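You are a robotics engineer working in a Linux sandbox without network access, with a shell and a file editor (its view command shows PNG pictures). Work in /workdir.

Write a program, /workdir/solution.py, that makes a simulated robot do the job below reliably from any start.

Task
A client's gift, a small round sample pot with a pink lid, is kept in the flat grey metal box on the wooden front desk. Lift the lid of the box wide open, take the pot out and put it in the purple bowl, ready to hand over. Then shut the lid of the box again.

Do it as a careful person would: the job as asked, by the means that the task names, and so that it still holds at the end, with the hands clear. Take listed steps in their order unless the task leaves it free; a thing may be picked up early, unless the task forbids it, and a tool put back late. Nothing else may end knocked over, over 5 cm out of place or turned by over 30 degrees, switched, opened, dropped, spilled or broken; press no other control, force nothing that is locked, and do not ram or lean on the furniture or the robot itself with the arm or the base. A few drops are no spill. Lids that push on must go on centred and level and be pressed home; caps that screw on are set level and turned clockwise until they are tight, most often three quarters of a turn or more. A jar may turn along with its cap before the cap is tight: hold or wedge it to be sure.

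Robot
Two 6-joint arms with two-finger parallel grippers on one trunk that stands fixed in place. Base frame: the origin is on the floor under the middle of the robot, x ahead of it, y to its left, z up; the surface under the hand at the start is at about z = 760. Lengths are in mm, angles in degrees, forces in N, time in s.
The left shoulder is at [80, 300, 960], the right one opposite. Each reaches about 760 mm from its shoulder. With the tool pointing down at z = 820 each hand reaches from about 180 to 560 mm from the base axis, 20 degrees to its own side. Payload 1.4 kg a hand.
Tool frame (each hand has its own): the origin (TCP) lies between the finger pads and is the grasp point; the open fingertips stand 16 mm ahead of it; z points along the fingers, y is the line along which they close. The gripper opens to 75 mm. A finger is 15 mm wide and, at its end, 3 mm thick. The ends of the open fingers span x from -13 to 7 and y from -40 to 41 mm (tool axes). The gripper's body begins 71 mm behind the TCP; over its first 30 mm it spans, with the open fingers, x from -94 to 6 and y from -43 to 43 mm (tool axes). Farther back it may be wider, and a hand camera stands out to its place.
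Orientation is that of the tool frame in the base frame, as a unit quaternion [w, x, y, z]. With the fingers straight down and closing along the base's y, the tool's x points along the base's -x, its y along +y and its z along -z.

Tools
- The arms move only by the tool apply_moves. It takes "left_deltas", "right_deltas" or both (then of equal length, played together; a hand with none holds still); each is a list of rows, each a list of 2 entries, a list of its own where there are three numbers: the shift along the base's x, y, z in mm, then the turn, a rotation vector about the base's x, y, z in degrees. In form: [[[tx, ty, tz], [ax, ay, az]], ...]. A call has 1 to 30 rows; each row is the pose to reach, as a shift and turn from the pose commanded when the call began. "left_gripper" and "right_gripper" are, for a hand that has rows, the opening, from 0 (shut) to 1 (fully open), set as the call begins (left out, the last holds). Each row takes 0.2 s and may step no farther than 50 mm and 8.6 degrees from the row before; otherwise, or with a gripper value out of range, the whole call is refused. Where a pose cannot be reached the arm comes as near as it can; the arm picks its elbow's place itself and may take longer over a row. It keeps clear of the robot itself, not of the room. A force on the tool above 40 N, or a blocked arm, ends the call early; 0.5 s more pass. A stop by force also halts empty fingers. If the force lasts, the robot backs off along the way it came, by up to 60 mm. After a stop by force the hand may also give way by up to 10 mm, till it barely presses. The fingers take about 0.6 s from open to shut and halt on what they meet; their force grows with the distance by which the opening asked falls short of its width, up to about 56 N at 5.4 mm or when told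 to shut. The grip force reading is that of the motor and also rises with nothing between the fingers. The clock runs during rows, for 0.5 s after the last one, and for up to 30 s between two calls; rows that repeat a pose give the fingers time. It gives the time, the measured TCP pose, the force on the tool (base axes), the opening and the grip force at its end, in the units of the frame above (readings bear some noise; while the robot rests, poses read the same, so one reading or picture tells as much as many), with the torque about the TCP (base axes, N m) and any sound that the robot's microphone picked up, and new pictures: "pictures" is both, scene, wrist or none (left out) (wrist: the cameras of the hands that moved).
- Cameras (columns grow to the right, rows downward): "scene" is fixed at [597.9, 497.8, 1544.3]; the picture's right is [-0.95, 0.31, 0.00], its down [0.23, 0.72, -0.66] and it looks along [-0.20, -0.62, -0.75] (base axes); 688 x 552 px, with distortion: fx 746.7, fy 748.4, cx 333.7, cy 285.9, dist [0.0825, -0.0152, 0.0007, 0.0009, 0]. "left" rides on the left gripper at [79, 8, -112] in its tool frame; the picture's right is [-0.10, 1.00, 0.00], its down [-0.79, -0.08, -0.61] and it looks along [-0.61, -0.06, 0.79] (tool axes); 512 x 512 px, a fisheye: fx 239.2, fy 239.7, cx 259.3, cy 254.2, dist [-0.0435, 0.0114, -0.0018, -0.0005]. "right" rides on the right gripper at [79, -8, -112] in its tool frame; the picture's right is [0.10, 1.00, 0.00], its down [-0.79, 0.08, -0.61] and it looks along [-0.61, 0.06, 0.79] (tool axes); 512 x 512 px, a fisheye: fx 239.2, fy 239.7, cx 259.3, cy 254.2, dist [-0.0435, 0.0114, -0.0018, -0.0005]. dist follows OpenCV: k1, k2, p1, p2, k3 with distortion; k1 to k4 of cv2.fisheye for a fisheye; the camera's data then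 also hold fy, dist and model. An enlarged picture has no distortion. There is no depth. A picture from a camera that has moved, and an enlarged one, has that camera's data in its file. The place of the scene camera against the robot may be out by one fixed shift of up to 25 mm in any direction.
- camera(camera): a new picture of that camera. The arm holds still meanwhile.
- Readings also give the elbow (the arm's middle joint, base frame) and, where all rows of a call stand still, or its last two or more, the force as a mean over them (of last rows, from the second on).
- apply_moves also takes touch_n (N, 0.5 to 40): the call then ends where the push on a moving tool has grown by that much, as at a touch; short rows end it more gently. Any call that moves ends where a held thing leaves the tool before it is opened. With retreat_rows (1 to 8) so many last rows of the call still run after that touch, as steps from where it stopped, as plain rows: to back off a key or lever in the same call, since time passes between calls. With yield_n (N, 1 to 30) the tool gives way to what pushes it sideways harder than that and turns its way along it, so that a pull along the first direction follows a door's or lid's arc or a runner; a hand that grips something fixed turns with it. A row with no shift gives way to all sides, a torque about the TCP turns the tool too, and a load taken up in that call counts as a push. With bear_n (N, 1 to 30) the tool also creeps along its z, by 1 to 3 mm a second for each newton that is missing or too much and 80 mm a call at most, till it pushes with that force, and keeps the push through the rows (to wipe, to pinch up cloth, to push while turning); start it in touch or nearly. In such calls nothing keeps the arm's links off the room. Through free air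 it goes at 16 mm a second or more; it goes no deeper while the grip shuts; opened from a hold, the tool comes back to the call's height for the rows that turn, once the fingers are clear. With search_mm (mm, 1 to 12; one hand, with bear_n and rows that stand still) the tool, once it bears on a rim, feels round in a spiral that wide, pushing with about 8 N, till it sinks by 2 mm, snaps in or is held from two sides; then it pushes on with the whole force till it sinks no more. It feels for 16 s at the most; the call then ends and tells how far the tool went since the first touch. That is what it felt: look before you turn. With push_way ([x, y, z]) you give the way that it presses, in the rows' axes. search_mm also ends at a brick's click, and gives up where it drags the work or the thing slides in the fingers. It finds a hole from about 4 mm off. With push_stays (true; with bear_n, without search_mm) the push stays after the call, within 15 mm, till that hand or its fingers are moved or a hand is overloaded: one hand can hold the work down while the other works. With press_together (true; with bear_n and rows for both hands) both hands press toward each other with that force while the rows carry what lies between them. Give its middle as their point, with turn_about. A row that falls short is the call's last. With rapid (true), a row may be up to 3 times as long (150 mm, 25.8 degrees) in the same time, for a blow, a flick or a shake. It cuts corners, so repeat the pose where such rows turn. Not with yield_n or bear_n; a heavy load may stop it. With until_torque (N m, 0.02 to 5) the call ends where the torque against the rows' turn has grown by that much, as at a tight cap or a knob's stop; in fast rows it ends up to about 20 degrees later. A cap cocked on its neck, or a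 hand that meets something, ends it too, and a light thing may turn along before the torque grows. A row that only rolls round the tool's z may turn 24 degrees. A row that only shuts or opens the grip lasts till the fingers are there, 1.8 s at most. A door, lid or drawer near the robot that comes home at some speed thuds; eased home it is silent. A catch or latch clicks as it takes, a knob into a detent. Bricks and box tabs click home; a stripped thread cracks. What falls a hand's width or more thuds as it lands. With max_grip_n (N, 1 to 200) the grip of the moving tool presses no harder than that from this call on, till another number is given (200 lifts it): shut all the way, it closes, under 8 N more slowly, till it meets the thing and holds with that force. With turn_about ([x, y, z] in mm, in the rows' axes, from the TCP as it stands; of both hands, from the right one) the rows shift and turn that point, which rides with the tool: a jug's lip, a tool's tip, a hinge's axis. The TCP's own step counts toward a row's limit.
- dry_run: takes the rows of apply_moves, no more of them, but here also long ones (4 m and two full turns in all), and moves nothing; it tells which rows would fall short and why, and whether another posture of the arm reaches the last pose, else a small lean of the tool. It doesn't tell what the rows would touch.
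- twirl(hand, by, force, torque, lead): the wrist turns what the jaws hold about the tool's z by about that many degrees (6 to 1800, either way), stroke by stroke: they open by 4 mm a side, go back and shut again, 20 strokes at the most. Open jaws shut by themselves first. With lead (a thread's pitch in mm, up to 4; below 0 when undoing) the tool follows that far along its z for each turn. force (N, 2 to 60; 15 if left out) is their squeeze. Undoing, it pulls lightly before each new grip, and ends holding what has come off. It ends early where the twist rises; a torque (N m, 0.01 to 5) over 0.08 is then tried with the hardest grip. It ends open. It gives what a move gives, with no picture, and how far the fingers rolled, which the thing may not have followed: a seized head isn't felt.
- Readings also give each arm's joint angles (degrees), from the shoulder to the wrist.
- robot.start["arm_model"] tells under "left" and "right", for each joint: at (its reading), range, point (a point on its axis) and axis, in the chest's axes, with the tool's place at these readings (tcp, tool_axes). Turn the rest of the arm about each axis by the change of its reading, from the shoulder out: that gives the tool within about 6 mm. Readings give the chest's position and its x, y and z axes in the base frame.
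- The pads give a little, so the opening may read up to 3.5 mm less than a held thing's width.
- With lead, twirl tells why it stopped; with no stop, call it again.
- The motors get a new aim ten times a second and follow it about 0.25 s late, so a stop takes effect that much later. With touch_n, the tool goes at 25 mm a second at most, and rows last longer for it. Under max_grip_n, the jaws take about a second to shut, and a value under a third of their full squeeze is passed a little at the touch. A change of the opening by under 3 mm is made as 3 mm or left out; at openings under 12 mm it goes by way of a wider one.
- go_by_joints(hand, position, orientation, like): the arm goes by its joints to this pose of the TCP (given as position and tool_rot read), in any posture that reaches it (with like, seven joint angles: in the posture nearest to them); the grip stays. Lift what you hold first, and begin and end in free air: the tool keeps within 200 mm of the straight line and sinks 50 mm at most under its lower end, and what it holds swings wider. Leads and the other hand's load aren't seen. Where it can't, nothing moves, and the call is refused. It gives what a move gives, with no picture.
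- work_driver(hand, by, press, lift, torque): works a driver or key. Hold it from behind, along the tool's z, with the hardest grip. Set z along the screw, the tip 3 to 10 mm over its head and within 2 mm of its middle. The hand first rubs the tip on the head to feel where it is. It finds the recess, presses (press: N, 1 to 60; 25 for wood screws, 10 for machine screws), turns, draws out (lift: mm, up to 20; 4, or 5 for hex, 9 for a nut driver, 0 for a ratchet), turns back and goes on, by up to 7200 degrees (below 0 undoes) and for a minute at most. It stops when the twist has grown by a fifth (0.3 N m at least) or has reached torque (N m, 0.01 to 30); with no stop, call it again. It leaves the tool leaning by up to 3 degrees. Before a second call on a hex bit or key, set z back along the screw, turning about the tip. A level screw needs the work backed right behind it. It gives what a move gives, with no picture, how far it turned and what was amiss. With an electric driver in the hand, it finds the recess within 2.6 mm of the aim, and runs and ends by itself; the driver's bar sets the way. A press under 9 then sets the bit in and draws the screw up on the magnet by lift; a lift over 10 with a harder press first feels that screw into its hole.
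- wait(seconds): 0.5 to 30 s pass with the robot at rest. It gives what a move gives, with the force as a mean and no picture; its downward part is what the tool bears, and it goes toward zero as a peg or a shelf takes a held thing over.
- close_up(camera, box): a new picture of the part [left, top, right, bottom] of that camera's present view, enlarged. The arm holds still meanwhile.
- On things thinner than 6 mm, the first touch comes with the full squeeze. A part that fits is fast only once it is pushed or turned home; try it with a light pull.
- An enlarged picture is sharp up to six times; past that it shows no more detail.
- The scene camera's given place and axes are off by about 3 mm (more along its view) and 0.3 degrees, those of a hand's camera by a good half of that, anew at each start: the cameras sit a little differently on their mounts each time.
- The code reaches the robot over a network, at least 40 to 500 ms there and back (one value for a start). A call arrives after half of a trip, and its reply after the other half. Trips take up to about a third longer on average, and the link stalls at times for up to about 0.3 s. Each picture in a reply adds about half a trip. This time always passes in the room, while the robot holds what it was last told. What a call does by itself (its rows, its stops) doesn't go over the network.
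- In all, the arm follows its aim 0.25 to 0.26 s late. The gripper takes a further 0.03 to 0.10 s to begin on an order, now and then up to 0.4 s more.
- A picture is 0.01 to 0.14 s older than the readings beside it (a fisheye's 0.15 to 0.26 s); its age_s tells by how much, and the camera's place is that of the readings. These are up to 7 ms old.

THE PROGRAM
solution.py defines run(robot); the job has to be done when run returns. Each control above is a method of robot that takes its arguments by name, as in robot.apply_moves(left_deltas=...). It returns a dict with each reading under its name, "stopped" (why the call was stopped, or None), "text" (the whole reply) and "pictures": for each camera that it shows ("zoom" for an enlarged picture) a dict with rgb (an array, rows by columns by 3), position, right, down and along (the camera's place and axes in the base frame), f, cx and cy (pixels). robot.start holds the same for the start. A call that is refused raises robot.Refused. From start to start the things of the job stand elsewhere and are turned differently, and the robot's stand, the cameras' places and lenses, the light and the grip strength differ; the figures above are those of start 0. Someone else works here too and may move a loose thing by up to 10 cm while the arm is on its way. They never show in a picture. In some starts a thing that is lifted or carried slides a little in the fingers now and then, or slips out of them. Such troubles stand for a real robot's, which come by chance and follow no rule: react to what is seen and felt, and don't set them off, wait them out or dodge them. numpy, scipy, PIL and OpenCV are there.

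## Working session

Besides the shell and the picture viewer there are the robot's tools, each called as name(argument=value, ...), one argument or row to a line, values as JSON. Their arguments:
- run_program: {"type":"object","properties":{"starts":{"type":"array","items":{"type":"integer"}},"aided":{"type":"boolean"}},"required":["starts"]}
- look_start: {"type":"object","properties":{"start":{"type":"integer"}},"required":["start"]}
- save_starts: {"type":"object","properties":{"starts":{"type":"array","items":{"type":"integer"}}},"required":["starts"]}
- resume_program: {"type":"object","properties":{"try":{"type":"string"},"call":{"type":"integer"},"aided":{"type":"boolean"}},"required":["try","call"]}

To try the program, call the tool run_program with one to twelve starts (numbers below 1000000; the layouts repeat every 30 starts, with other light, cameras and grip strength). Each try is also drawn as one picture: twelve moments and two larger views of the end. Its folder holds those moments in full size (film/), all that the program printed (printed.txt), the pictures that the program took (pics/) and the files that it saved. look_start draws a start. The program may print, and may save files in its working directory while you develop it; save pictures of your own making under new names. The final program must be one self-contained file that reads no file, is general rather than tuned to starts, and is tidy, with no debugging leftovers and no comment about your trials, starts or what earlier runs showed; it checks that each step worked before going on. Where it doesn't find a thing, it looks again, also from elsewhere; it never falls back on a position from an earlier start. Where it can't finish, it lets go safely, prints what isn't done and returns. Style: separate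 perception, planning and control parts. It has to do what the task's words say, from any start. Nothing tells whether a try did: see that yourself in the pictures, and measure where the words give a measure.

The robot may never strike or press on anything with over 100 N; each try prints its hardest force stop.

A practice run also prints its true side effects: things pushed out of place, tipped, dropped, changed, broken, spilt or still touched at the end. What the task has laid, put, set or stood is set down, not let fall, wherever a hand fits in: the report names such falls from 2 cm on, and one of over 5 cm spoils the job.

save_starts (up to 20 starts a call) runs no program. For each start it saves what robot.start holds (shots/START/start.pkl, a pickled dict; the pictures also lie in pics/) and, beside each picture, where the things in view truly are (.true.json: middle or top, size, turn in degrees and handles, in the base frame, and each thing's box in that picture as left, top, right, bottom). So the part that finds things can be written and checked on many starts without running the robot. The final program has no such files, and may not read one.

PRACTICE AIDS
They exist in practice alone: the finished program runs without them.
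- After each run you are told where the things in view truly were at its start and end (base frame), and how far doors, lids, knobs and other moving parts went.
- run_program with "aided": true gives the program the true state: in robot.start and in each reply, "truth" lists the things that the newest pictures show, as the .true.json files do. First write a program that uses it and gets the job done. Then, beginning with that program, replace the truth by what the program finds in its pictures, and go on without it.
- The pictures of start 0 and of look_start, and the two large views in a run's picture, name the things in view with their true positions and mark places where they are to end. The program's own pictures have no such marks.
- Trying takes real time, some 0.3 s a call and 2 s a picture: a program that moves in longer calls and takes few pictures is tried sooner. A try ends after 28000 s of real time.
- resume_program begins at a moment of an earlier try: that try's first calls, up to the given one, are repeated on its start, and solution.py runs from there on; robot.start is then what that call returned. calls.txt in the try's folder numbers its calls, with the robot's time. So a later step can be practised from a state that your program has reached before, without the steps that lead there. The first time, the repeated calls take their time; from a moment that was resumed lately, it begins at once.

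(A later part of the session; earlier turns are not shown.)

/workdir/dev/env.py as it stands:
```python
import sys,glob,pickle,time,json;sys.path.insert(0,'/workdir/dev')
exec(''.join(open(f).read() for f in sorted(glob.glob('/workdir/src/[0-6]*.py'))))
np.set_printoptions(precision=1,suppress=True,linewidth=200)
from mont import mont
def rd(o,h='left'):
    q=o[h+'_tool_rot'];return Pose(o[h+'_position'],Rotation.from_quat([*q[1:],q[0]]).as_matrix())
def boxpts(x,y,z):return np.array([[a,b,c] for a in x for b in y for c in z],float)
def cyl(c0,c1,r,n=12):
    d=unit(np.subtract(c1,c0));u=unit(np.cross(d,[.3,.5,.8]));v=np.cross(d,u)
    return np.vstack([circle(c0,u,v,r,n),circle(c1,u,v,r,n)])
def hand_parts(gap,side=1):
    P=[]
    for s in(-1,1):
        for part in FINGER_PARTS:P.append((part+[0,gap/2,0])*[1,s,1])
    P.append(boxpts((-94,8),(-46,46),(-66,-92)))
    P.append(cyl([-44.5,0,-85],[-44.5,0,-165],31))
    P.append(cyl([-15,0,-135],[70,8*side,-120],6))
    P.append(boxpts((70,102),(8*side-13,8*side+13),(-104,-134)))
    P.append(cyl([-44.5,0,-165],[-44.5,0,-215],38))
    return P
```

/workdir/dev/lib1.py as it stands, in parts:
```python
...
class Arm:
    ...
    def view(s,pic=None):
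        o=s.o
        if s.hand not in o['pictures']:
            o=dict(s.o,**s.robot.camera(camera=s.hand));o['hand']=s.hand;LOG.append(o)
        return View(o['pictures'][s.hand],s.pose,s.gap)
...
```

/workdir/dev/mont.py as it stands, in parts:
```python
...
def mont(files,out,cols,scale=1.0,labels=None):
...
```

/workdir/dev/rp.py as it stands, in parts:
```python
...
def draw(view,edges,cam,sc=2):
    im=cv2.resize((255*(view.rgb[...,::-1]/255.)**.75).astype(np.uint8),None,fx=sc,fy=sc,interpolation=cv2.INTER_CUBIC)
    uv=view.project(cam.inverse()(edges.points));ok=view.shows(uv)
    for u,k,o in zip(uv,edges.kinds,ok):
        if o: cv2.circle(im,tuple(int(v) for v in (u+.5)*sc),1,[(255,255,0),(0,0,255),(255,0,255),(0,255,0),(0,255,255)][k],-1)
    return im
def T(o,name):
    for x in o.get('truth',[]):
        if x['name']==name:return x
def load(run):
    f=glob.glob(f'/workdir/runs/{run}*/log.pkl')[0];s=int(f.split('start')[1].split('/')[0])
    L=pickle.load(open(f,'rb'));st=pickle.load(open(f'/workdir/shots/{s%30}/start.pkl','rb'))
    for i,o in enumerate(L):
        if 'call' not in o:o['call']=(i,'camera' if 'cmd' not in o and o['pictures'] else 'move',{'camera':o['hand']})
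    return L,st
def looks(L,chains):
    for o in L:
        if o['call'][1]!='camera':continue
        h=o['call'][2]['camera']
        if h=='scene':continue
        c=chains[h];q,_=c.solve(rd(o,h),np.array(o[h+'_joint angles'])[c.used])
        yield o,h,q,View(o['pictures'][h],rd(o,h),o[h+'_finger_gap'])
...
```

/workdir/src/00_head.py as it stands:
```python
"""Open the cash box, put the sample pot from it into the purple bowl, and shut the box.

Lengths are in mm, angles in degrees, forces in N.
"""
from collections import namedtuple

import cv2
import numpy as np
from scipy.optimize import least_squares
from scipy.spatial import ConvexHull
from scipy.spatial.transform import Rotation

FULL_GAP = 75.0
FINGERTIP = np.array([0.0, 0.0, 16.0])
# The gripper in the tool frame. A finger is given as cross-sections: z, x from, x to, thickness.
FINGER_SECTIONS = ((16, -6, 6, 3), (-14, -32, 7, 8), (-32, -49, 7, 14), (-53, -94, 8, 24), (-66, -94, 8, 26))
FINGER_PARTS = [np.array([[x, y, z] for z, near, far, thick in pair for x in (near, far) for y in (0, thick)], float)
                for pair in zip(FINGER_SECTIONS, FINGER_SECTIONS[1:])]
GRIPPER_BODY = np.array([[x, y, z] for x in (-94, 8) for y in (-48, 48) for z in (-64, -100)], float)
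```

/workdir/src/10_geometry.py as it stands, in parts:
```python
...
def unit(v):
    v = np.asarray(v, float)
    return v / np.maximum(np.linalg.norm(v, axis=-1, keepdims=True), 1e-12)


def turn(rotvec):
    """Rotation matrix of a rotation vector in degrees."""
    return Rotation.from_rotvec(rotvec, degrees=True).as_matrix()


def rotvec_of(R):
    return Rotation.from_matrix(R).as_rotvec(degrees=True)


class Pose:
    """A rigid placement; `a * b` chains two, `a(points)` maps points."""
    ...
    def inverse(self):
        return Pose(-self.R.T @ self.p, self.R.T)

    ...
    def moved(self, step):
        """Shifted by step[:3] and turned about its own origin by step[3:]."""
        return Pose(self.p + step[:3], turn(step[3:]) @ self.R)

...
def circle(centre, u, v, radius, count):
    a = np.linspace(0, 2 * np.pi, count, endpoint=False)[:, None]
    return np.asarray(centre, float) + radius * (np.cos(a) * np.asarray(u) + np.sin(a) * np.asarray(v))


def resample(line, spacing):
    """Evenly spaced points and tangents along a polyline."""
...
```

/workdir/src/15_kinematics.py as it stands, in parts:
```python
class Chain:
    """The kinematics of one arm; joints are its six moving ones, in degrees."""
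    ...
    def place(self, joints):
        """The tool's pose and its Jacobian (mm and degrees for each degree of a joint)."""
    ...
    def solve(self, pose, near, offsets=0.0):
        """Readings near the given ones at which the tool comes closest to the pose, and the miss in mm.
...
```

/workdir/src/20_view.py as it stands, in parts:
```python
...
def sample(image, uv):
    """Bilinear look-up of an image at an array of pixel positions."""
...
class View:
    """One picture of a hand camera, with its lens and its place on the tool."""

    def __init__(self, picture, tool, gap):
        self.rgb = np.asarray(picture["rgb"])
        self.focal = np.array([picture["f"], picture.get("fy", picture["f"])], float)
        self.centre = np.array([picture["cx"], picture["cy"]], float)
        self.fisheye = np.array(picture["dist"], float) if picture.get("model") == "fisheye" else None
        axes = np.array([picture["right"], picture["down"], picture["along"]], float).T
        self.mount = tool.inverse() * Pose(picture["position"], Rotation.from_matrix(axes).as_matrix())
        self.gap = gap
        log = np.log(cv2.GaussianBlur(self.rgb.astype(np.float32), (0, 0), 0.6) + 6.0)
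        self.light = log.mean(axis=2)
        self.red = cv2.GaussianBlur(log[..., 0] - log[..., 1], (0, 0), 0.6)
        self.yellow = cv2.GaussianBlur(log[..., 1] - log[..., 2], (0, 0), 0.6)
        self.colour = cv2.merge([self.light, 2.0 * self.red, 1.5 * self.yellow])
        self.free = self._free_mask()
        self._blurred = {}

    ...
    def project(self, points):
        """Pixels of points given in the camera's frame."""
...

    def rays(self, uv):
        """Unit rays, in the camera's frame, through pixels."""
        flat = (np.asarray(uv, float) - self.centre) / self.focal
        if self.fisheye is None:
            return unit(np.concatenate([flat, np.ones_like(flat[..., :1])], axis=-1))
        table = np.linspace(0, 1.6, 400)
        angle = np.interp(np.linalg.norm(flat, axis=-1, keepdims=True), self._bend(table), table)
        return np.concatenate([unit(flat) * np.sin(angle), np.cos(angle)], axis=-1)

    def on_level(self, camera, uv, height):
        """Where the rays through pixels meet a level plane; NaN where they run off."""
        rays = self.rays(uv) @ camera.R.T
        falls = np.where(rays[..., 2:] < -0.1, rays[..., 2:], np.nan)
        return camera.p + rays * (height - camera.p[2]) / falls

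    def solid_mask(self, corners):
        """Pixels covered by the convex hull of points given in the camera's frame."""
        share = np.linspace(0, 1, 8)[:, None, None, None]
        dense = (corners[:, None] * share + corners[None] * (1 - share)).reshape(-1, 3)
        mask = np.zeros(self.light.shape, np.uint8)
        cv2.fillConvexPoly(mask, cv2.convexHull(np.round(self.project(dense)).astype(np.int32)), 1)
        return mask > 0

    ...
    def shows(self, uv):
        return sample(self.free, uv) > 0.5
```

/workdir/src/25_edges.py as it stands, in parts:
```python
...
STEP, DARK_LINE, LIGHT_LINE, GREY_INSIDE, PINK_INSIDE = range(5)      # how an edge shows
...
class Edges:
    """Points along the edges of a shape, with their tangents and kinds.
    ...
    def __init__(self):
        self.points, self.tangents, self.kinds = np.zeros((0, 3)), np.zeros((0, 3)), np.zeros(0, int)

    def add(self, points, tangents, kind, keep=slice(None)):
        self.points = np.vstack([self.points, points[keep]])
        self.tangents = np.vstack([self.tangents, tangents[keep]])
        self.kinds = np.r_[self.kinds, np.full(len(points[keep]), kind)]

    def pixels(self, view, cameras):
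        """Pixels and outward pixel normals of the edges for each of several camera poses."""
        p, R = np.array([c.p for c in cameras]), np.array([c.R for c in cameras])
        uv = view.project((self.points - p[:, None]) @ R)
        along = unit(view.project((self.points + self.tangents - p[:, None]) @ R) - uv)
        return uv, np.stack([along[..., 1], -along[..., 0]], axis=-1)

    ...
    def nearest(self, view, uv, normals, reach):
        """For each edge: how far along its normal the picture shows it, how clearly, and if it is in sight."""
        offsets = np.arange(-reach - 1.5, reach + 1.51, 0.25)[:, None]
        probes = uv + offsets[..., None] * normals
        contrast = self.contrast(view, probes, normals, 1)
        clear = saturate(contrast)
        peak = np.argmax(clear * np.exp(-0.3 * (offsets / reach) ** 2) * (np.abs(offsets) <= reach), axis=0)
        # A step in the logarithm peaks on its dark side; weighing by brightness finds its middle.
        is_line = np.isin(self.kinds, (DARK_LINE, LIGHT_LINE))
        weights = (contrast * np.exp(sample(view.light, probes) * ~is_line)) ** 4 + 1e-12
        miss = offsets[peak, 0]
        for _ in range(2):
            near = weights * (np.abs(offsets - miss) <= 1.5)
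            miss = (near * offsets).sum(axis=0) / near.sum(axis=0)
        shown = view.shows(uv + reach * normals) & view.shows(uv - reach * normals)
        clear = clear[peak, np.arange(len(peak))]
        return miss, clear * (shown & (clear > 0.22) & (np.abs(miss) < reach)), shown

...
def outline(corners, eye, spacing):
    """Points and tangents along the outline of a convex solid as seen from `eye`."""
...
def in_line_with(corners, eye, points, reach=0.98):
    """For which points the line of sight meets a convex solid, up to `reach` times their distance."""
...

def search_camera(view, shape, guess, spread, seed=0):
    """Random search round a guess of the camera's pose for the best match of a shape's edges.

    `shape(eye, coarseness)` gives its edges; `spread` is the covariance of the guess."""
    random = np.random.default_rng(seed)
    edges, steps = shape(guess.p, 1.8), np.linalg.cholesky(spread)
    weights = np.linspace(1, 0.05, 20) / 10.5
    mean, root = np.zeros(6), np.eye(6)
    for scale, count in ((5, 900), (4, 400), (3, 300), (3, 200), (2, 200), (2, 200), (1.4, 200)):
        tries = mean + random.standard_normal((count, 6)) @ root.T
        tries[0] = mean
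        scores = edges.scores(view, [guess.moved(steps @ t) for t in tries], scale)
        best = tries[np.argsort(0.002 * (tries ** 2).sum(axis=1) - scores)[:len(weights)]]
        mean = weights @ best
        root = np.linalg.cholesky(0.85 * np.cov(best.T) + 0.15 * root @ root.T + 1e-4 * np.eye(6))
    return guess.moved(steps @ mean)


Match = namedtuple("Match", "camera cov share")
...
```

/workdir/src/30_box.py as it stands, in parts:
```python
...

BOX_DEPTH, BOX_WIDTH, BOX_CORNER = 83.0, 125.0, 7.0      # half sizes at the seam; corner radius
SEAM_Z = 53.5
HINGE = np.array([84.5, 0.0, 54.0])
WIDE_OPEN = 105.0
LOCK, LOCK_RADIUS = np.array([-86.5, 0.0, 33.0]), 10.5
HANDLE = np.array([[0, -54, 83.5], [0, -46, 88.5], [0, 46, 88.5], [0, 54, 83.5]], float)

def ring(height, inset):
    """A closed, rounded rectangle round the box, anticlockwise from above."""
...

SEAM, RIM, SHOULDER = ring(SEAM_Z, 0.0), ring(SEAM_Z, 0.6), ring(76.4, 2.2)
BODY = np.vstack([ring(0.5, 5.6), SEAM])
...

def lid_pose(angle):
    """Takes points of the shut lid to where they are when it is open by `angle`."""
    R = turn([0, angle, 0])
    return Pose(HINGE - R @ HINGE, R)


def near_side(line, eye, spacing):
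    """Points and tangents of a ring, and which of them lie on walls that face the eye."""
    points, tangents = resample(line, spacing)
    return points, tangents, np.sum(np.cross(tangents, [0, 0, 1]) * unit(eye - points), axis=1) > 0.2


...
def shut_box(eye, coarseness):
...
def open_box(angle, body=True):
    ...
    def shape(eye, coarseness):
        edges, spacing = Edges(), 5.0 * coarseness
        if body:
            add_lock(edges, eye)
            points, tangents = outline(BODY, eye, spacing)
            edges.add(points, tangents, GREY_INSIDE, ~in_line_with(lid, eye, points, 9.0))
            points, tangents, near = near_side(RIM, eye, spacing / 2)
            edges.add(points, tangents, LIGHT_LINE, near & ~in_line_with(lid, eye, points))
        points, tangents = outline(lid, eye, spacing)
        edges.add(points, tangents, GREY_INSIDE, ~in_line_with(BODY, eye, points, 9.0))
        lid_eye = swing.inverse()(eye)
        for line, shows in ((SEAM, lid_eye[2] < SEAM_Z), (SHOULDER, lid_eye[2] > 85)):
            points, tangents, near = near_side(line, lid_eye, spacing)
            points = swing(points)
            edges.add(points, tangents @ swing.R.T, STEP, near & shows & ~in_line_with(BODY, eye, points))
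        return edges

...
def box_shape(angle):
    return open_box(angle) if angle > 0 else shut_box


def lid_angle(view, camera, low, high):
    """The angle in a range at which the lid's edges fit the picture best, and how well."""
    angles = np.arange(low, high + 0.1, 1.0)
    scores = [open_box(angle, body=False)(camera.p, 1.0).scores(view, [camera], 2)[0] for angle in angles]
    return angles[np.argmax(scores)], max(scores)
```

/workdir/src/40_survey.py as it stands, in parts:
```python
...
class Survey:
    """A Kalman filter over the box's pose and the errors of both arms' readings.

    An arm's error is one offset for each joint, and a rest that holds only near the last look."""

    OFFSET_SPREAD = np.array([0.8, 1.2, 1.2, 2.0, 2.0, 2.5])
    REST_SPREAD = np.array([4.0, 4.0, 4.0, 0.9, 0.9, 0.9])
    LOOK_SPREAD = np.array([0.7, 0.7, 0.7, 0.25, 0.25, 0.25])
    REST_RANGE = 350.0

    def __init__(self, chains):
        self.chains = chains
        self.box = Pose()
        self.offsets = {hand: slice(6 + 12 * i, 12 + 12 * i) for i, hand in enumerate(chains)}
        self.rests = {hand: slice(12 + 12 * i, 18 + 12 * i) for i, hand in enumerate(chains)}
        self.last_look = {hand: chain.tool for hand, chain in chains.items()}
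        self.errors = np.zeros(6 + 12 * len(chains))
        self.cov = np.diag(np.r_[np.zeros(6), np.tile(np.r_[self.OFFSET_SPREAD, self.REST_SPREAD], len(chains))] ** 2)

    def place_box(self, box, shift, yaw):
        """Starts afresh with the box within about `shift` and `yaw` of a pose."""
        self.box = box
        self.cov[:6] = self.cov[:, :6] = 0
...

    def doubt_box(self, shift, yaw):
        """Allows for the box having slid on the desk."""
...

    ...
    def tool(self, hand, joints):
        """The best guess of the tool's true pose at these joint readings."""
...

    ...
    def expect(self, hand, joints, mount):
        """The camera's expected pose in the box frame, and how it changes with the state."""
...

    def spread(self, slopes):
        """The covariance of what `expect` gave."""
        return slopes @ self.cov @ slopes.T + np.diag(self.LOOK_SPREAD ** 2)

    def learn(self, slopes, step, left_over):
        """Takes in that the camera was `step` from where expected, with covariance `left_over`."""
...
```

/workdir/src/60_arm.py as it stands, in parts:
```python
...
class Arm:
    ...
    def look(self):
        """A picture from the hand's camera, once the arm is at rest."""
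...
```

View /workdir/dev/m1.png

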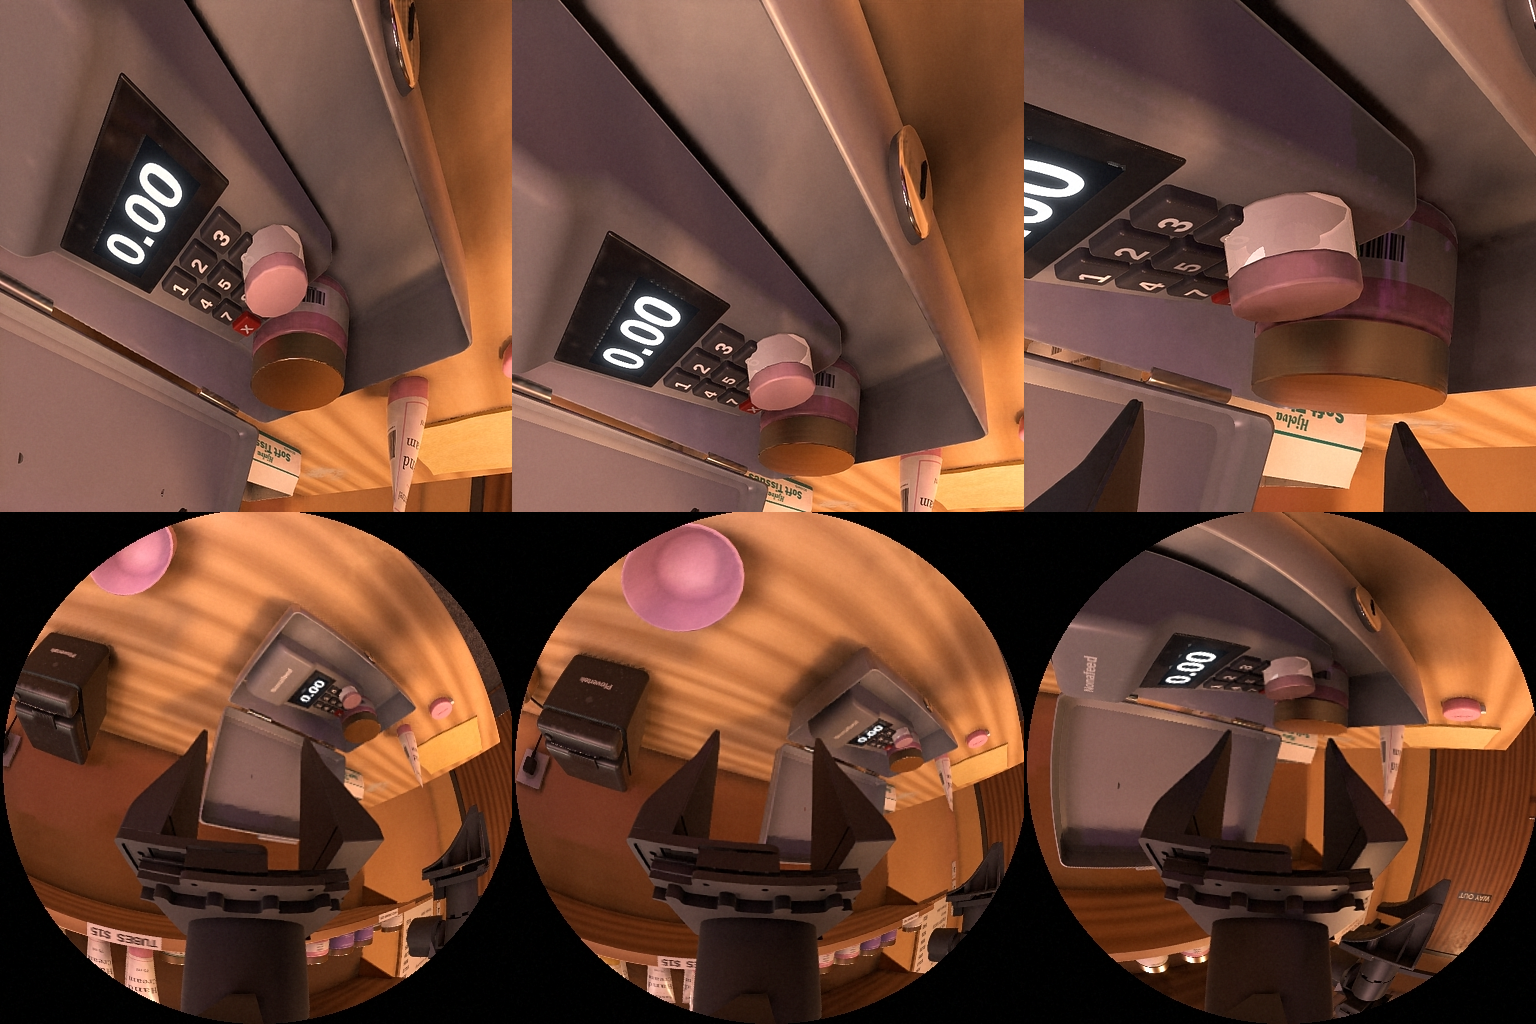

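```bash
cd /workdir && cp -r src old/src_v2 && python3 - <<'E'
p='/workdir/src/25_edges.py';s=open(p).read()
a=s.index('def search_camera')
s=s[:a]+'''Match = namedtuple("Match", "step cov share score")


def search(view, shape, place, spread, seed):
    """Random search for the step at which a shape's edges fit the picture best.

    `place(step)` gives the camera's pose in the shape's frame, and `shape(eye, coarseness)` the edges
    that show from there. `spread` is the covariance of the step."""
    random = np.random.default_rng(seed)
    steps, weights = np.linalg.cholesky(spread), np.linspace(1, 0.05, 20) / 10.5
    mean, root = np.zeros(6), np.eye(6)
    for scale, count in ((5, 900), (4, 400), (3, 300), (3, 200), (2, 200), (2, 200), (1.4, 200)):
        tries = mean + random.standard_normal((count, 6)) @ root.T
        tries[0] = mean
        scores = shape(place(steps @ mean).p, 1.8).scores(view, [place(steps @ t) for t in tries], scale)
        best = tries[np.argsort(0.002 * (tries ** 2).sum(axis=1) - scores)[:len(weights)]]
        mean = weights @ best
        root = np.linalg.cholesky(0.85 * np.cov(best.T) + 0.15 * root @ root.T + 1e-4 * np.eye(6))
    return steps @ mean


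def refine(view, shape, place, spread, step):
    """Pulls the edges onto those of the picture; `share` tells how many of them are met."""
    stiffness = np.linalg.inv(spread)
    for reach in (5.0, 4.0, 3.0, 2.0, 2.0):
        edges = shape(place(step).p, 1.0)
        uv, normals = edges.pixels(view, [place(step)] + [place(step + 0.1 * e) for e in np.eye(6)])
        slopes = np.sum((uv[1:] - uv[0]) * normals[0], axis=-1).T / 0.1
        miss, clear, shown = edges.nearest(view, uv[0], normals[0], reach)
        change = np.zeros(6)
        for _ in range(6):
            weights = 0.5 * clear / (1 + ((miss - slopes @ change) / (0.3 * reach)) ** 2)
            normal = slopes.T @ (weights[:, None] * slopes) + stiffness
            change = np.linalg.solve(normal, slopes.T @ (weights * miss) - stiffness @ step)
        step = step + change
    met = (clear > 0) & (np.abs(miss - slopes @ change) < 1.3)
    share = met.sum() / max(shown.sum(), 0.3 * len(shown))
    return Match(step, np.linalg.inv(normal), share, edges.scores(view, [place(step)], 1.4)[0])


def match(view, shape, place, spread, tries=2):
    """The best of several searches, each refined."""
    found = [refine(view, shape, place, spread, search(view, shape, place, spread, seed)) for seed in range(tries)]
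    return max(found, key=lambda m: m.score)


def match_thing(view, camera, shape, guess, spread, tries=2):
    """The pose of a thing that lies near `guess`, and the match that gave it."""
    found = match(view, shape, lambda step: guess.moved(step).inverse() * camera, spread, tries)
    return guess.moved(found.step), found


def spots(view, camera, feature, corners, height, radius, count):
    """Round patches of about this radius on a level plane in which `feature` stands out, best first."""
    pitch = radius / 8.0
    xs, ys = (np.arange(low, high, pitch) for low, high in np.sort(corners, axis=0).T[:2])
    grid = np.stack(np.meshgrid(xs, ys, [height], indexing="ij"), axis=-1)[:, :, 0]
    uv = view.project(camera.inverse()(grid))
    plan = sample(feature, uv)
    middle, edge = cv2.GaussianBlur(plan, (0, 0), 3.0), cv2.GaussianBlur(plan, (0, 0), 1.5)
    around = [shift_image(edge, offset, order=1, mode="nearest") for offset in circle([0, 0], [1, 0], [0, 1], 12, 10)]
    standing = (middle - np.sort(around, axis=0)[-3]) * view.shows(uv)
    peaks = np.argwhere((standing == cv2.dilate(standing, np.ones((13, 13), np.uint8))) & (standing > 0.04))
    return [grid[i, j] for i, j in sorted(peaks, key=lambda at: -standing[tuple(at)])[:count]]
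'''
s=s.replace('''        shown = view.shows(uv + reach''','''        miss += view.bleed * (self.kinds == GREY_INSIDE)
        shown = view.shows(uv + reach''')
open(p,'w').write(s)

p='/workdir/src/20_view.py';s=open(p).read()
s=s.replace('''    def __init__(self, picture, tool, gap):
        self.rgb = np.asarray(picture["rgb"])
        self.focal = np.array([picture["f"], picture.get("fy", picture["f"])], float)
        self.centre = np.array([picture["cx"], picture["cy"]], float)
        self.fisheye = np.array(picture["dist"], float) if picture.get("model") == "fisheye" else None
''','''    def __init__(self, picture, tool, gap, shrink=1):
        self.rgb = cv2.resize(np.asarray(picture["rgb"]), None, fx=1 / shrink, fy=1 / shrink,
                              interpolation=cv2.INTER_AREA)
        self.focal = np.array([picture["f"], picture.get("fy", picture["f"])], float) / shrink
        self.centre = (np.array([picture["cx"], picture["cy"]], float) + 0.5) / shrink - 0.5
        self.fisheye = np.array(picture["dist"], float) if picture.get("model") == "fisheye" else None
        self.bleed = 0.0 if self.fisheye is None else 0.7     # pixels by which the desk bleeds into the box
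''')
a=s.index('    def on_level');b=s.index('    def solid_mask')
s=s[:a]+s[b:]
a=s.index('    def rays(');b=s.index('    def solid_mask')
s=s[:a]+s[b:]
s=s.replace('''        cv2.fillConvexPoly(mask, cv2.convexHull(np.round(self.project(dense)).astype(np.int32)), 1)''','''        pixels = np.clip(np.round(self.project(dense)), -9000, 9000).astype(np.int32)
        cv2.fillConvexPoly(mask, cv2.convexHull(pixels), 1)''')
open(p,'w').write(s)

p='/workdir/src/00_head.py';s=open(p).read()
s=s.replace("from scipy.optimize import least_squares\n","from scipy.ndimage import shift as shift_image\n")
s=s.replace("FULL_GAP = 75.0","DESK_Z = 760.0\nUP = np.array([0.0, 0.0, 1.0])\n\nFULL_GAP = 75.0")
s+='''CAMERA_BODY = np.array([[x, y, z] for x in (70, 102) for y in (-21, 21) for z in (-104, -134)], float)
'''
open(p,'w').write(s)

p='/workdir/src/30_box.py';s=open(p).read()
s=s.replace("83.0, 125.0, 7.0 ","83.4, 125.0, 7.3 ").replace("SEAM_Z = 53.5","SEAM_Z = 53.3").replace("[84.5, 0.0, 54.0]","[85.0, 0.0, 54.0]")
s=s.replace("np.array([-86.5, 0.0, 33.0]), 10.5","np.array([-83.8, 0.0, 29.8]), 11.0")
s=s.replace("[[0, -54, 83.5], [0, -46, 88.5], [0, 46, 88.5], [0, 54, 83.5]]","[[0, -54, 82.5], [0, -46, 84.8], [0, 46, 84.8], [0, 54, 82.5]]")
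a=s.index("SEAM, RIM, SHOULDER =");b=s.index("def lid_pose")
s=s[:a]+'''SEAM, RIM, LID_RIM, SHOULDER = ring(SEAM_Z, 0.0), ring(52.6, 1.0), ring(54.0, 0.4), ring(74.7, 0.9)
BODY = np.vstack([ring(0.5, 7.5), ring(52.6, 0.0)])
LID = np.vstack([LID_RIM, SHOULDER, ring(79.2, 7.5), ring(LID_TOP, 13.0)])


'''+s[b:]
s=s.replace("SEAM_Z = 53.3","SEAM_Z, LID_TOP = 53.3, 82.0").replace("((SEAM, lid_eye[2] < SEAM_Z)","((LID_RIM, lid_eye[2] < SEAM_Z)")
s=s.replace('''    """The angle in a range at which the lid's edges fit the picture best, and how well."""''','''    """The angle in a range at which the lid's edges fit the picture best."""''').replace("return angles[np.argmax(scores)], max(scores)","return angles[np.argmax(scores)]")
s+='''

def level_pose(pose):
    """The nearest pose that stands flat on the desk."""
    return Pose([pose.p[0], pose.p[1], DESK_Z], turn([0, 0, rotvec_of(pose.R)[2]]))


def search_desk(view, camera, angle):
    """Looks for the box all over the desk in front of the camera; gives its pose and the match."""
    shape, random, cells = box_shape(angle), np.random.default_rng(0), []
    for x in range(370, 700, 60):
        for y in range(-130, 360, 60):
            cell = Pose([x, y, DESK_Z])
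            steps = random.uniform(-1, 1, (400, 6)) * [30, 30, 8, 0, 0, 20]
            edges = shape(cell.inverse()(camera.p), 2.5)
            scores = edges.scores(view, [cell.moved(step).inverse() * camera for step in steps], 6)
            cells.append((scores.max(), cell.moved(steps[np.argmax(scores)])))
    spread = np.diag(np.array([12, 12, 10, 2.5, 2.5, 5]) ** 2)
    found = [match_thing(view, camera, shape, guess, spread, 1) for _, guess in sorted(cells, key=lambda c: -c[0])[:5]]
    pose, best = max(found, key=lambda f: f[1].score)
    return level_pose(pose), best
'''
open(p,'w').write(s)

p='/workdir/src/40_survey.py';s=open(p).read()
s=s.replace('''    def spread(self, slopes):
        """The covariance of what `expect` gave."""
        return slopes @ self.cov @ slopes.T + np.diag(self.LOOK_SPREAD ** 2)
''','''    def spread(self, slopes, shift=0.0, yaw=0.0):
        """The covariance of what `expect` gave, should the box also have slid by `shift` and `yaw`."""
        slid = slopes[:, :6] * [shift, shift, 0, 0, 0, yaw]
        return slopes @ self.cov @ slopes.T + slid @ slid.T + np.diag(self.LOOK_SPREAD ** 2)
''')
s+='''
    def sight_box(self, hand, joints, view, angle, unsure=0.0):
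        """Learns from a picture of the box whose lid is open by `angle`, give or take `unsure`.

        Gives the lid's angle, or None if the box isn't seen."""
        guess, slopes = self.expect(hand, joints, view.mount)
        if unsure:
            angle = lid_angle(view, guess, max(angle - unsure, 1), angle + unsure)
        found = match(view, box_shape(angle), guess.moved, self.spread(slopes))
        slid = match(view, box_shape(angle), guess.moved, self.spread(slopes, *self.SLIDE), tries=3)
        if slid.score > found.score + 0.025 and slid.share > found.share:
            self.doubt_box(*self.SLIDE)
            found = slid
        if found.share < 0.5:
            return None
        self.learn(slopes, found.step, found.cov)
        return angle
'''
s=s.replace("    REST_RANGE = 350.0\n","    REST_RANGE = 350.0\n    SLIDE = (30.0, 4.0)\n")
open(p,'w').write(s)
E
cat > src/35_things.py <<'E'


# ----------------------------------------------------------------------------
# Perception: the pot and the bowl
# ----------------------------------------------------------------------------
# Pot frame: origin in the middle, z toward the lid. Bowl frame: origin on the desk under the middle.

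POT_RADIUS, POT_HALF_HEIGHT, POT_LID_HEIGHT = 15.5, 9.5, 8.0
BOWL_RADIUS, BOWL_HEIGHT, BOWL_FLOOR = 50.5, 55.5, 5.0


def hoop(height, radius):
    """A closed, level circle, anticlockwise from above."""
    points = circle([0, 0, height], [1, 0, 0], [0, 1, 0], radius, 36)
    return np.vstack([points, points[:1]])


POT_TOP = hoop(POT_HALF_HEIGHT - 0.5, POT_RADIUS - 0.3)
POT_LID = np.vstack([hoop(POT_HALF_HEIGHT, POT_RADIUS - 1.0), hoop(POT_HALF_HEIGHT - 1.0, POT_RADIUS),
                     hoop(POT_HALF_HEIGHT - POT_LID_HEIGHT, POT_RADIUS)])
POT_BODY = np.vstack([hoop(POT_HALF_HEIGHT - POT_LID_HEIGHT, POT_RADIUS - 0.5),
                      hoop(-POT_HALF_HEIGHT, POT_RADIUS - 0.5)])
BOWL_RIM = hoop(BOWL_HEIGHT, BOWL_RADIUS)
BOWL = np.vstack([BOWL_RIM, hoop(30.0, 43.0), hoop(12.0, 34.0), hoop(0.5, 24.0)])


def pot_shape(eye, coarseness):
    edges, spacing = Edges(), 1.0 * coarseness
    lid, body = outline(POT_LID, eye, spacing), outline(POT_BODY, eye, 1.5 * spacing)
    if eye[2] > POT_HALF_HEIGHT - POT_LID_HEIGHT:
        edges.add(*lid, PINK_INSIDE)
        edges.add(*body, STEP, ~in_line_with(POT_LID * [1.1, 1.1, 1] + [0, 0, -0.5], eye, body[0], 9.0))
        points, tangents, near = near_side(POT_TOP, eye, 2 * spacing)
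        edges.add(points, tangents, STEP, near)
    else:
        edges.add(*lid, PINK_INSIDE, ~in_line_with(POT_BODY * [1.06, 1.06, 1], eye, lid[0]))
        edges.add(*body, STEP)
    return edges


def bowl_shape(eye, coarseness):
    edges = Edges()
    edges.add(*outline(BOWL, eye, 3.0 * coarseness), PINK_INSIDE)
    points, tangents = resample(BOWL_RIM, 5.0 * coarseness)
    edges.add(points, tangents, STEP, in_line_with(BOWL, eye, points + [0, 0, 1], 9.0))
    return edges


def pinkness(view, camera, points):
    """How much pinker than the wood or the grey metal these points of the room look."""
    uv = view.project(camera.inverse()(points))
    shown = view.shows(uv)
    return np.median(sample(view.red - view.yellow, uv)[shown]) if shown.any() else 0.0


def pot_spots(view, camera, corners, height):
    """Places on a level plane that may be the pot: small, pink or pale, and round."""
    feature = 0.25 * view.light + 0.7 * view.red - view.yellow
    return spots(view, camera, feature, corners, height, POT_RADIUS, 4)


def along_sight(camera, point, across, along, tilt):
    """The covariance of a pose that is known better across the line of sight than along it."""
    sight = unit(point - camera.p)
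    spread = np.diag([across ** 2] * 3 + [tilt ** 2] * 3)
    spread[:3, :3] += along ** 2 * np.outer(sight, sight)
    return spread


def fit_pot(view, camera, top):
    """The pot in an enlarged picture, with its upper side near `top`, however it lies; or None."""
    spread = along_sight(camera, top, 4.0, 18.0, 12.0)
    upright = [(np.eye(3), POT_HALF_HEIGHT - 2)]
    tumbled = [(turn([180, 0, 0]), 3.0)] + [(turn([0, 0, a]) @ turn([0, 90, 0]), 3.0) for a in range(0, 360, 45)]
    found = []
    for ways, tries in ((upright, 3), (tumbled, 1)):
        found += [match_thing(view, camera, pot_shape, Pose(top - drop * UP, R), spread, tries) for R, drop in ways]
        pot, best = max(found, key=lambda f: f[1].score)
        if best.share > 0.7:
            break
    return pot if best.share > 0.6 and -8 < pot.p[2] - DESK_Z < 95 else None


def follow_pot(view, camera, pot):
    """The pot in an enlarged picture, near a pose at which it was seen before; or None."""
    pot, found = match_thing(view, camera, pot_shape, pot, along_sight(camera, pot.p, 4.0, 5.0, 6.0), 3)
    return pot if found.share > 0.6 else None


def find_bowl(view, camera):
    """The pose of the bowl in a picture, or None."""
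    corners = [[250, -520], [750, 420]]
    spread = np.diag(np.array([10, 10, 7, 1.5, 1.5, 1]) ** 2)
    feature = np.clip(view.red - view.yellow, -1, 1) + 0.15 * view.light
    found = [match_thing(view, camera, bowl_shape, Pose([x, y, DESK_Z]), spread)
             for x, y, _ in spots(view, camera, feature, corners, DESK_Z + 45, BOWL_RADIUS, 3)]
    found = [(bowl, fit) for bowl, fit in found if fit.share > 0.55 and abs(bowl.p[2] - DESK_Z) < 25]
    return max(found, key=lambda f: f[1].score)[0] if found else None
E
cat > dev/t1.py <<'E'
from rp import *
ims=[];lab=[]
for run in sys.argv[1:]:
    L,st=load(run);S=Survey({h:Chain(st,h) for h in('left','right')});first=True
    for o,h,q,v in looks(L,S.chains):
        t=T(o,'cash box lid');ang=t['now'] if t['now']>1 else 0;t0=time.time()
        if first:
            b,m=search_desk(v,S.tool(h,q)*v.mount,0);print('desk',b.p,rotvec_of(b.R),'%.2f %.2f t %.1f'%(m.share,m.score,time.time()-t0));S.place_box(b,25,6);first=False
        if ang:S.doubt_box(1.5,.5)
        a=S.sight_box(h,q,v,ang);cam=S.tool(h,q)*v.mount;off=S.box(HINGE)-t['pivot']
        bw=find_bowl(v,cam);tb=T(o,'mask bowl')
        print(o['call'][0],h,a,'box off',off,'bowl',None if bw is None else bw.p-off-np.array(tb['centre'])+[0,0,28] if tb else 'ghost')
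        if bw is not None and h=='right':ims.append(draw(v,bowl_shape(bw.inverse()(cam.p),1),bw.inverse()*cam,1));lab.append(o['call'][0])
        if ang>100:
            sp=pot_spots(v,cam,S.box([[-90,-130,0],[90,130,0]]),812);tp=T(o,'sample pot of cream')
            if tp:print('      spots',[s-off-tp['centre'] for s in sp])
            nxt=L[o['call'][0]]
            if nxt['call'][1]=='close_up' and sp:
                z=View(nxt['pictures']['zoom'],rd(o,h),o[h+'_finger_gap'],1 if nxt['pictures']['zoom']['f']<700 else 2);t0=time.time()
                pot=fit_pot(z,S.tool(h,q)*z.mount,sp[0])
                if pot is not None:
                    print('      pot',pot.p-off-tp['centre'],pot.R[:,2]*10,'t %.1f'%(time.time()-t0));c=pot.inverse()*S.tool(h,q)*z.mount
                    im=draw(z,pot_shape(c.p,1),c,4);u=(z.project(c.inverse().p)*4).astype(int);ims.append(im[max(u[1]-200,0):u[1]+200,max(u[0]-200,0):u[0]+200]);lab.append('z')
mont(ims,'/workdir/dev/m1.png',4,.75,lab)
E
python3 dev/t1.py 019
```

```text
desk [475.1 137.4 760. ] [ 0.   0.  -0.2] 0.65 0.55 t 2.1
3 left 0 box off [-28.6   4.9  -0.6] bowl [0.6 5.5 9.6]
6 left 0 box off [ -0.7 -13.8  -0.4] bowl [-23.9  18.5  -0.4]
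10 right 0 box off [ 3.7 -2.8 -0.3] bowl [-0.8  6.8 -5.3]
14 right 0 box off [ 3.8 -2.6 -0.2] bowl [-3.5 10.1 -3.7]
26 left 0 box off [ 6.  -3.7 -0.7] bowl [134.7 251.7  24.1]
30 left 0 box off [ 6.4 -4.2 -0.6] bowl None
52 left 19.8 box off [ 5.6 -4.1 -0.6] bowl None
73 left 105.0 box off [ 6.2 -3.7 -0.6] bowl None
      spots [array([ 14. , -55.3,   7.6]), array([-32.5, -76.6,   7.6]), array([41.1, 20.2,  7.6]), array([ 8.2, -1.1,  7.6])]
76 left 105.0 box off [ 6.1 -2.7 -0.6] bowl [0.8 5.7 1.1]
      spots [array([2.4, 2.7, 7.6]), array([-3.4, 47.3,  7.6]), array([31.5, 20.2,  7.6]), array([ 16. , -55.4,   7.6])]
79 left 105.0 box off [ 6.5 -2.3 -0.6] bowl [ 0.9  4.7 -0.2]
      spots [array([0.5, 2.7, 7.6]), array([-3.4, 47.3,  7.6]), array([29.5, 22.1,  7.6]), array([ 12.1, -55.4,   7.6])]
83 right 105.0 box off [ 6.9 -1.8 -0.5] bowl [ 1.1  6.  -2.3]
      spots [array([-5.1, -5.4,  7.5]), array([-3.2, 39.2,  7.5]), array([ 18.2, -53.8,   7.5]), array([29.8, 14. ,  7.5])]
86 right 105.0 box off [ 6.9 -1.2 -0.6] bowl None
      spots [array([-3.2, -7.3,  7.6]), array([89.8, 85.7,  7.6]), array([-7. , 35.3,  7.6]), array([ 18.1, -53.8,   7.6])]
      pot [ 4.8  4.5 -3.8] [-0.7  2.5  9.7] t 0.3
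90 right 105.0 box off [ 6.7 -0.9 -0.6] bowl [ 60.9 331.3  22.8]
      spots [array([ -9.1, -11. ,   7.6]), array([-13. ,  27.8,   7.6]), array([-28.5, 107.2,   7.6]), array([95.5, 78.1,  7.6])]
      pot [ 0.2 -0.6  2.9] [4.7 8.6 1.9] t 1.4
94 right 105.0 box off [ 6.6 -1.1 -0.6] bowl None
      spots [array([-18.8,  14.2,   7.6]), array([-16.9, -20.6,   7.6]), array([87.7, 54.9,  7.6]), array([ 10.2, -55.5,   7.6])]
      pot [ 14.   60.4 -17. ] [2.7 0.2 9.6] t 1.2
98 right 105.0 box off [ 6.5 -2.4 -0.6] bowl [ 0.9  4.8 -0. ]
      spots [array([30.3, -2.3,  7.6]), array([-23.9, 106.2,   7.6]), array([-10.3, -13.9,   7.6]), array([-10.3,  22.9,   7.6])]
101 left 105.0 box off [ 8.5 -3.9 -0.6] bowl [-3.8  7.   1.1]
      spots [array([ 14. , -55.4,   7.6]), array([-30.6, -72.8,   7.6]), array([41.1, 18.3,  7.6]), array([ 8.2, -3. ,  7.6])]
131 left 0 box off [-1.2 -9.1 -0.8] bowl None
141 left 0 box off [ 0.5 -9.4 -0.9] bowl [-8.   9.2  2.3]
```

View /workdir/dev/m1.png

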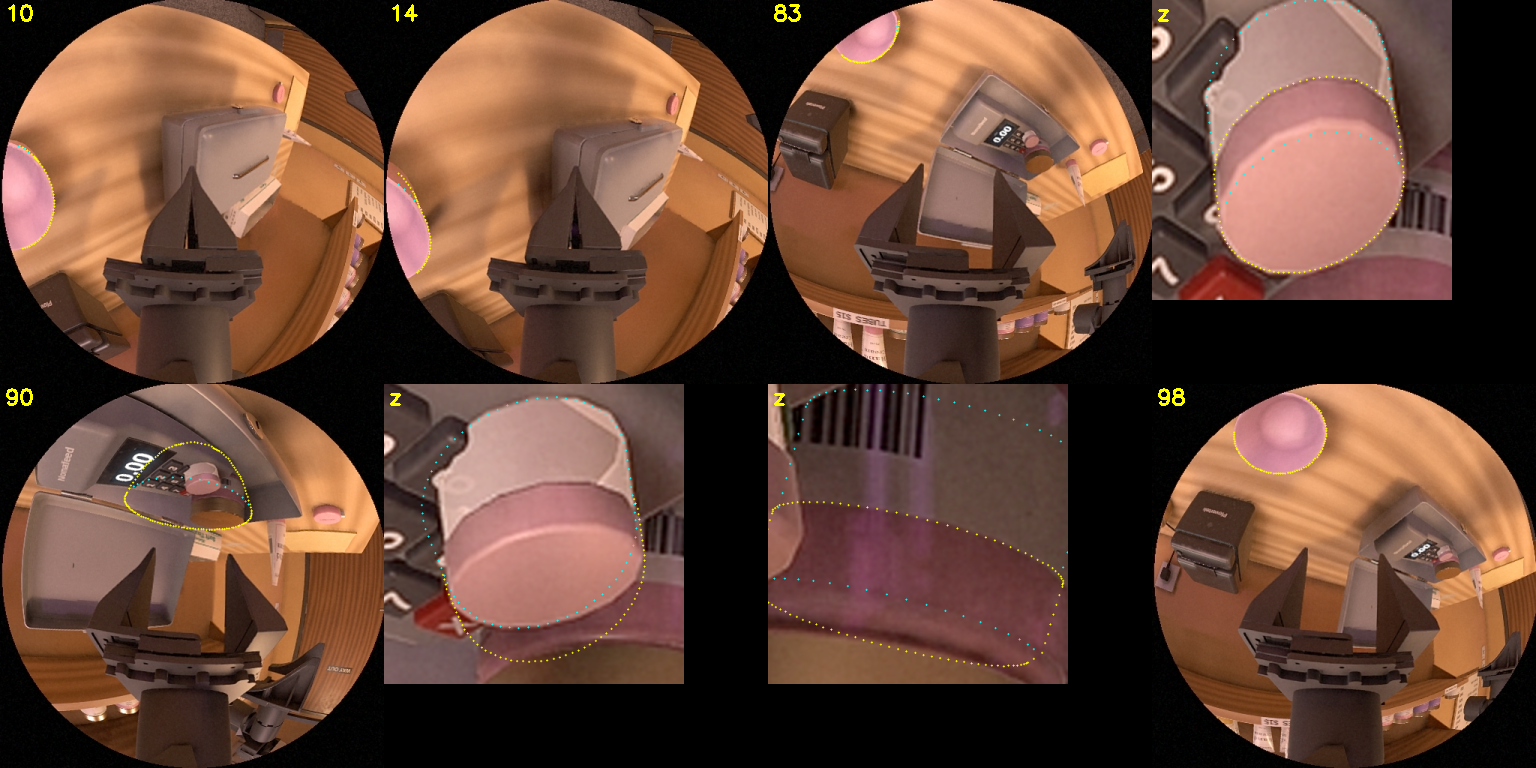

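```bash
cd /workdir && cat > dev/q.py <<'E'
from rp import *
L,st=load('019');S=Survey({h:Chain(st,h) for h in('left','right')});ims=[]
for n,(o,h,q,v) in enumerate(looks(L,S.chains)):
    if n==0:
        b,m=search_desk(v,S.tool(h,q)*v.mount,0);S.place_box(b,25,6);print(b.p,m.share,m.score)
    g,H=S.expect(h,q,v.mount)
    for sl in((0,0),S.SLIDE):
        C=S.spread(H,*sl)
        for seed in range(3):
            m=refine(v,shut_box,g.moved,C,search(v,shut_box,g.moved,C,seed));print(n,sl,m.step,'%.2f %.3f'%(m.share,m.score))
        c=g.moved(m.step);ims.append(draw(v,shut_box(c.p,1),c,3)[:750,400:1150])
    S.sight_box(h,q,v,0);print(S.box.p,rotvec_of(S.box.R),S.errors[6:18])
    if n==1:break
mont(ims,'/workdir/dev/m1.png',2,.8)
E
python3 dev/q.py
```

```text
[475.1 137.4 760. ] 0.6519174041297935 0.55222636
0 (0, 0) [ 5.5 11.3  6.3 -1.8 -0.3 -0. ] 0.49 0.386
0 (0, 0) [ 6.1 14.9  7.5 -2.1 -0.1 -0.4] 0.45 0.387
0 (0, 0) [ 6.1 14.8  7.5 -2.1 -0.1 -0.4] 0.45 0.388
0 (30.0, 4.0) [ 6.8 16.7  8.3 -2.3  0.1 -0.5] 0.45 0.386
0 (30.0, 4.0) [ 6.3 14.2  7.5 -2.1 -0.1 -0.3] 0.47 0.387
0 (30.0, 4.0) [17.9 12.  11.9 -1.8  1.6 -0. ] 0.65 0.446
[452.4 126.1 759.4] [ 0.  -0.  -0.1] [-0.1 -0.7 -0.4  1.3 -1.8  0.5  0.2  0.1  2.5 -0.2  0.6  0. ]
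1 (0, 0) [-29.    1.  -10.2   0.1  -4.2   0.3] 0.83 0.515
1 (0, 0) [-29.    0.9 -10.2   0.1  -4.2   0.3] 0.83 0.515
1 (0, 0) [-29.    0.9 -10.2   0.1  -4.2   0.3] 0.83 0.515
1 (30.0, 4.0) [-28.8   1.9  -8.5   0.   -3.9   0.2] 0.84 0.515
1 (30.0, 4.0) [-28.8   1.9  -8.5   0.   -3.9   0.2] 0.84 0.515
1 (30.0, 4.0) [-28.8   2.   -8.5   0.   -3.9   0.2] 0.84 0.515
[480.5 112.8 759.6] [ 0.  -0.  -3.8] [ 0.  -0.3  0.3 -2.7 -1.8 -2.7 -4.   1.3  0.9 -0.4 -1.1 -0.5]
```

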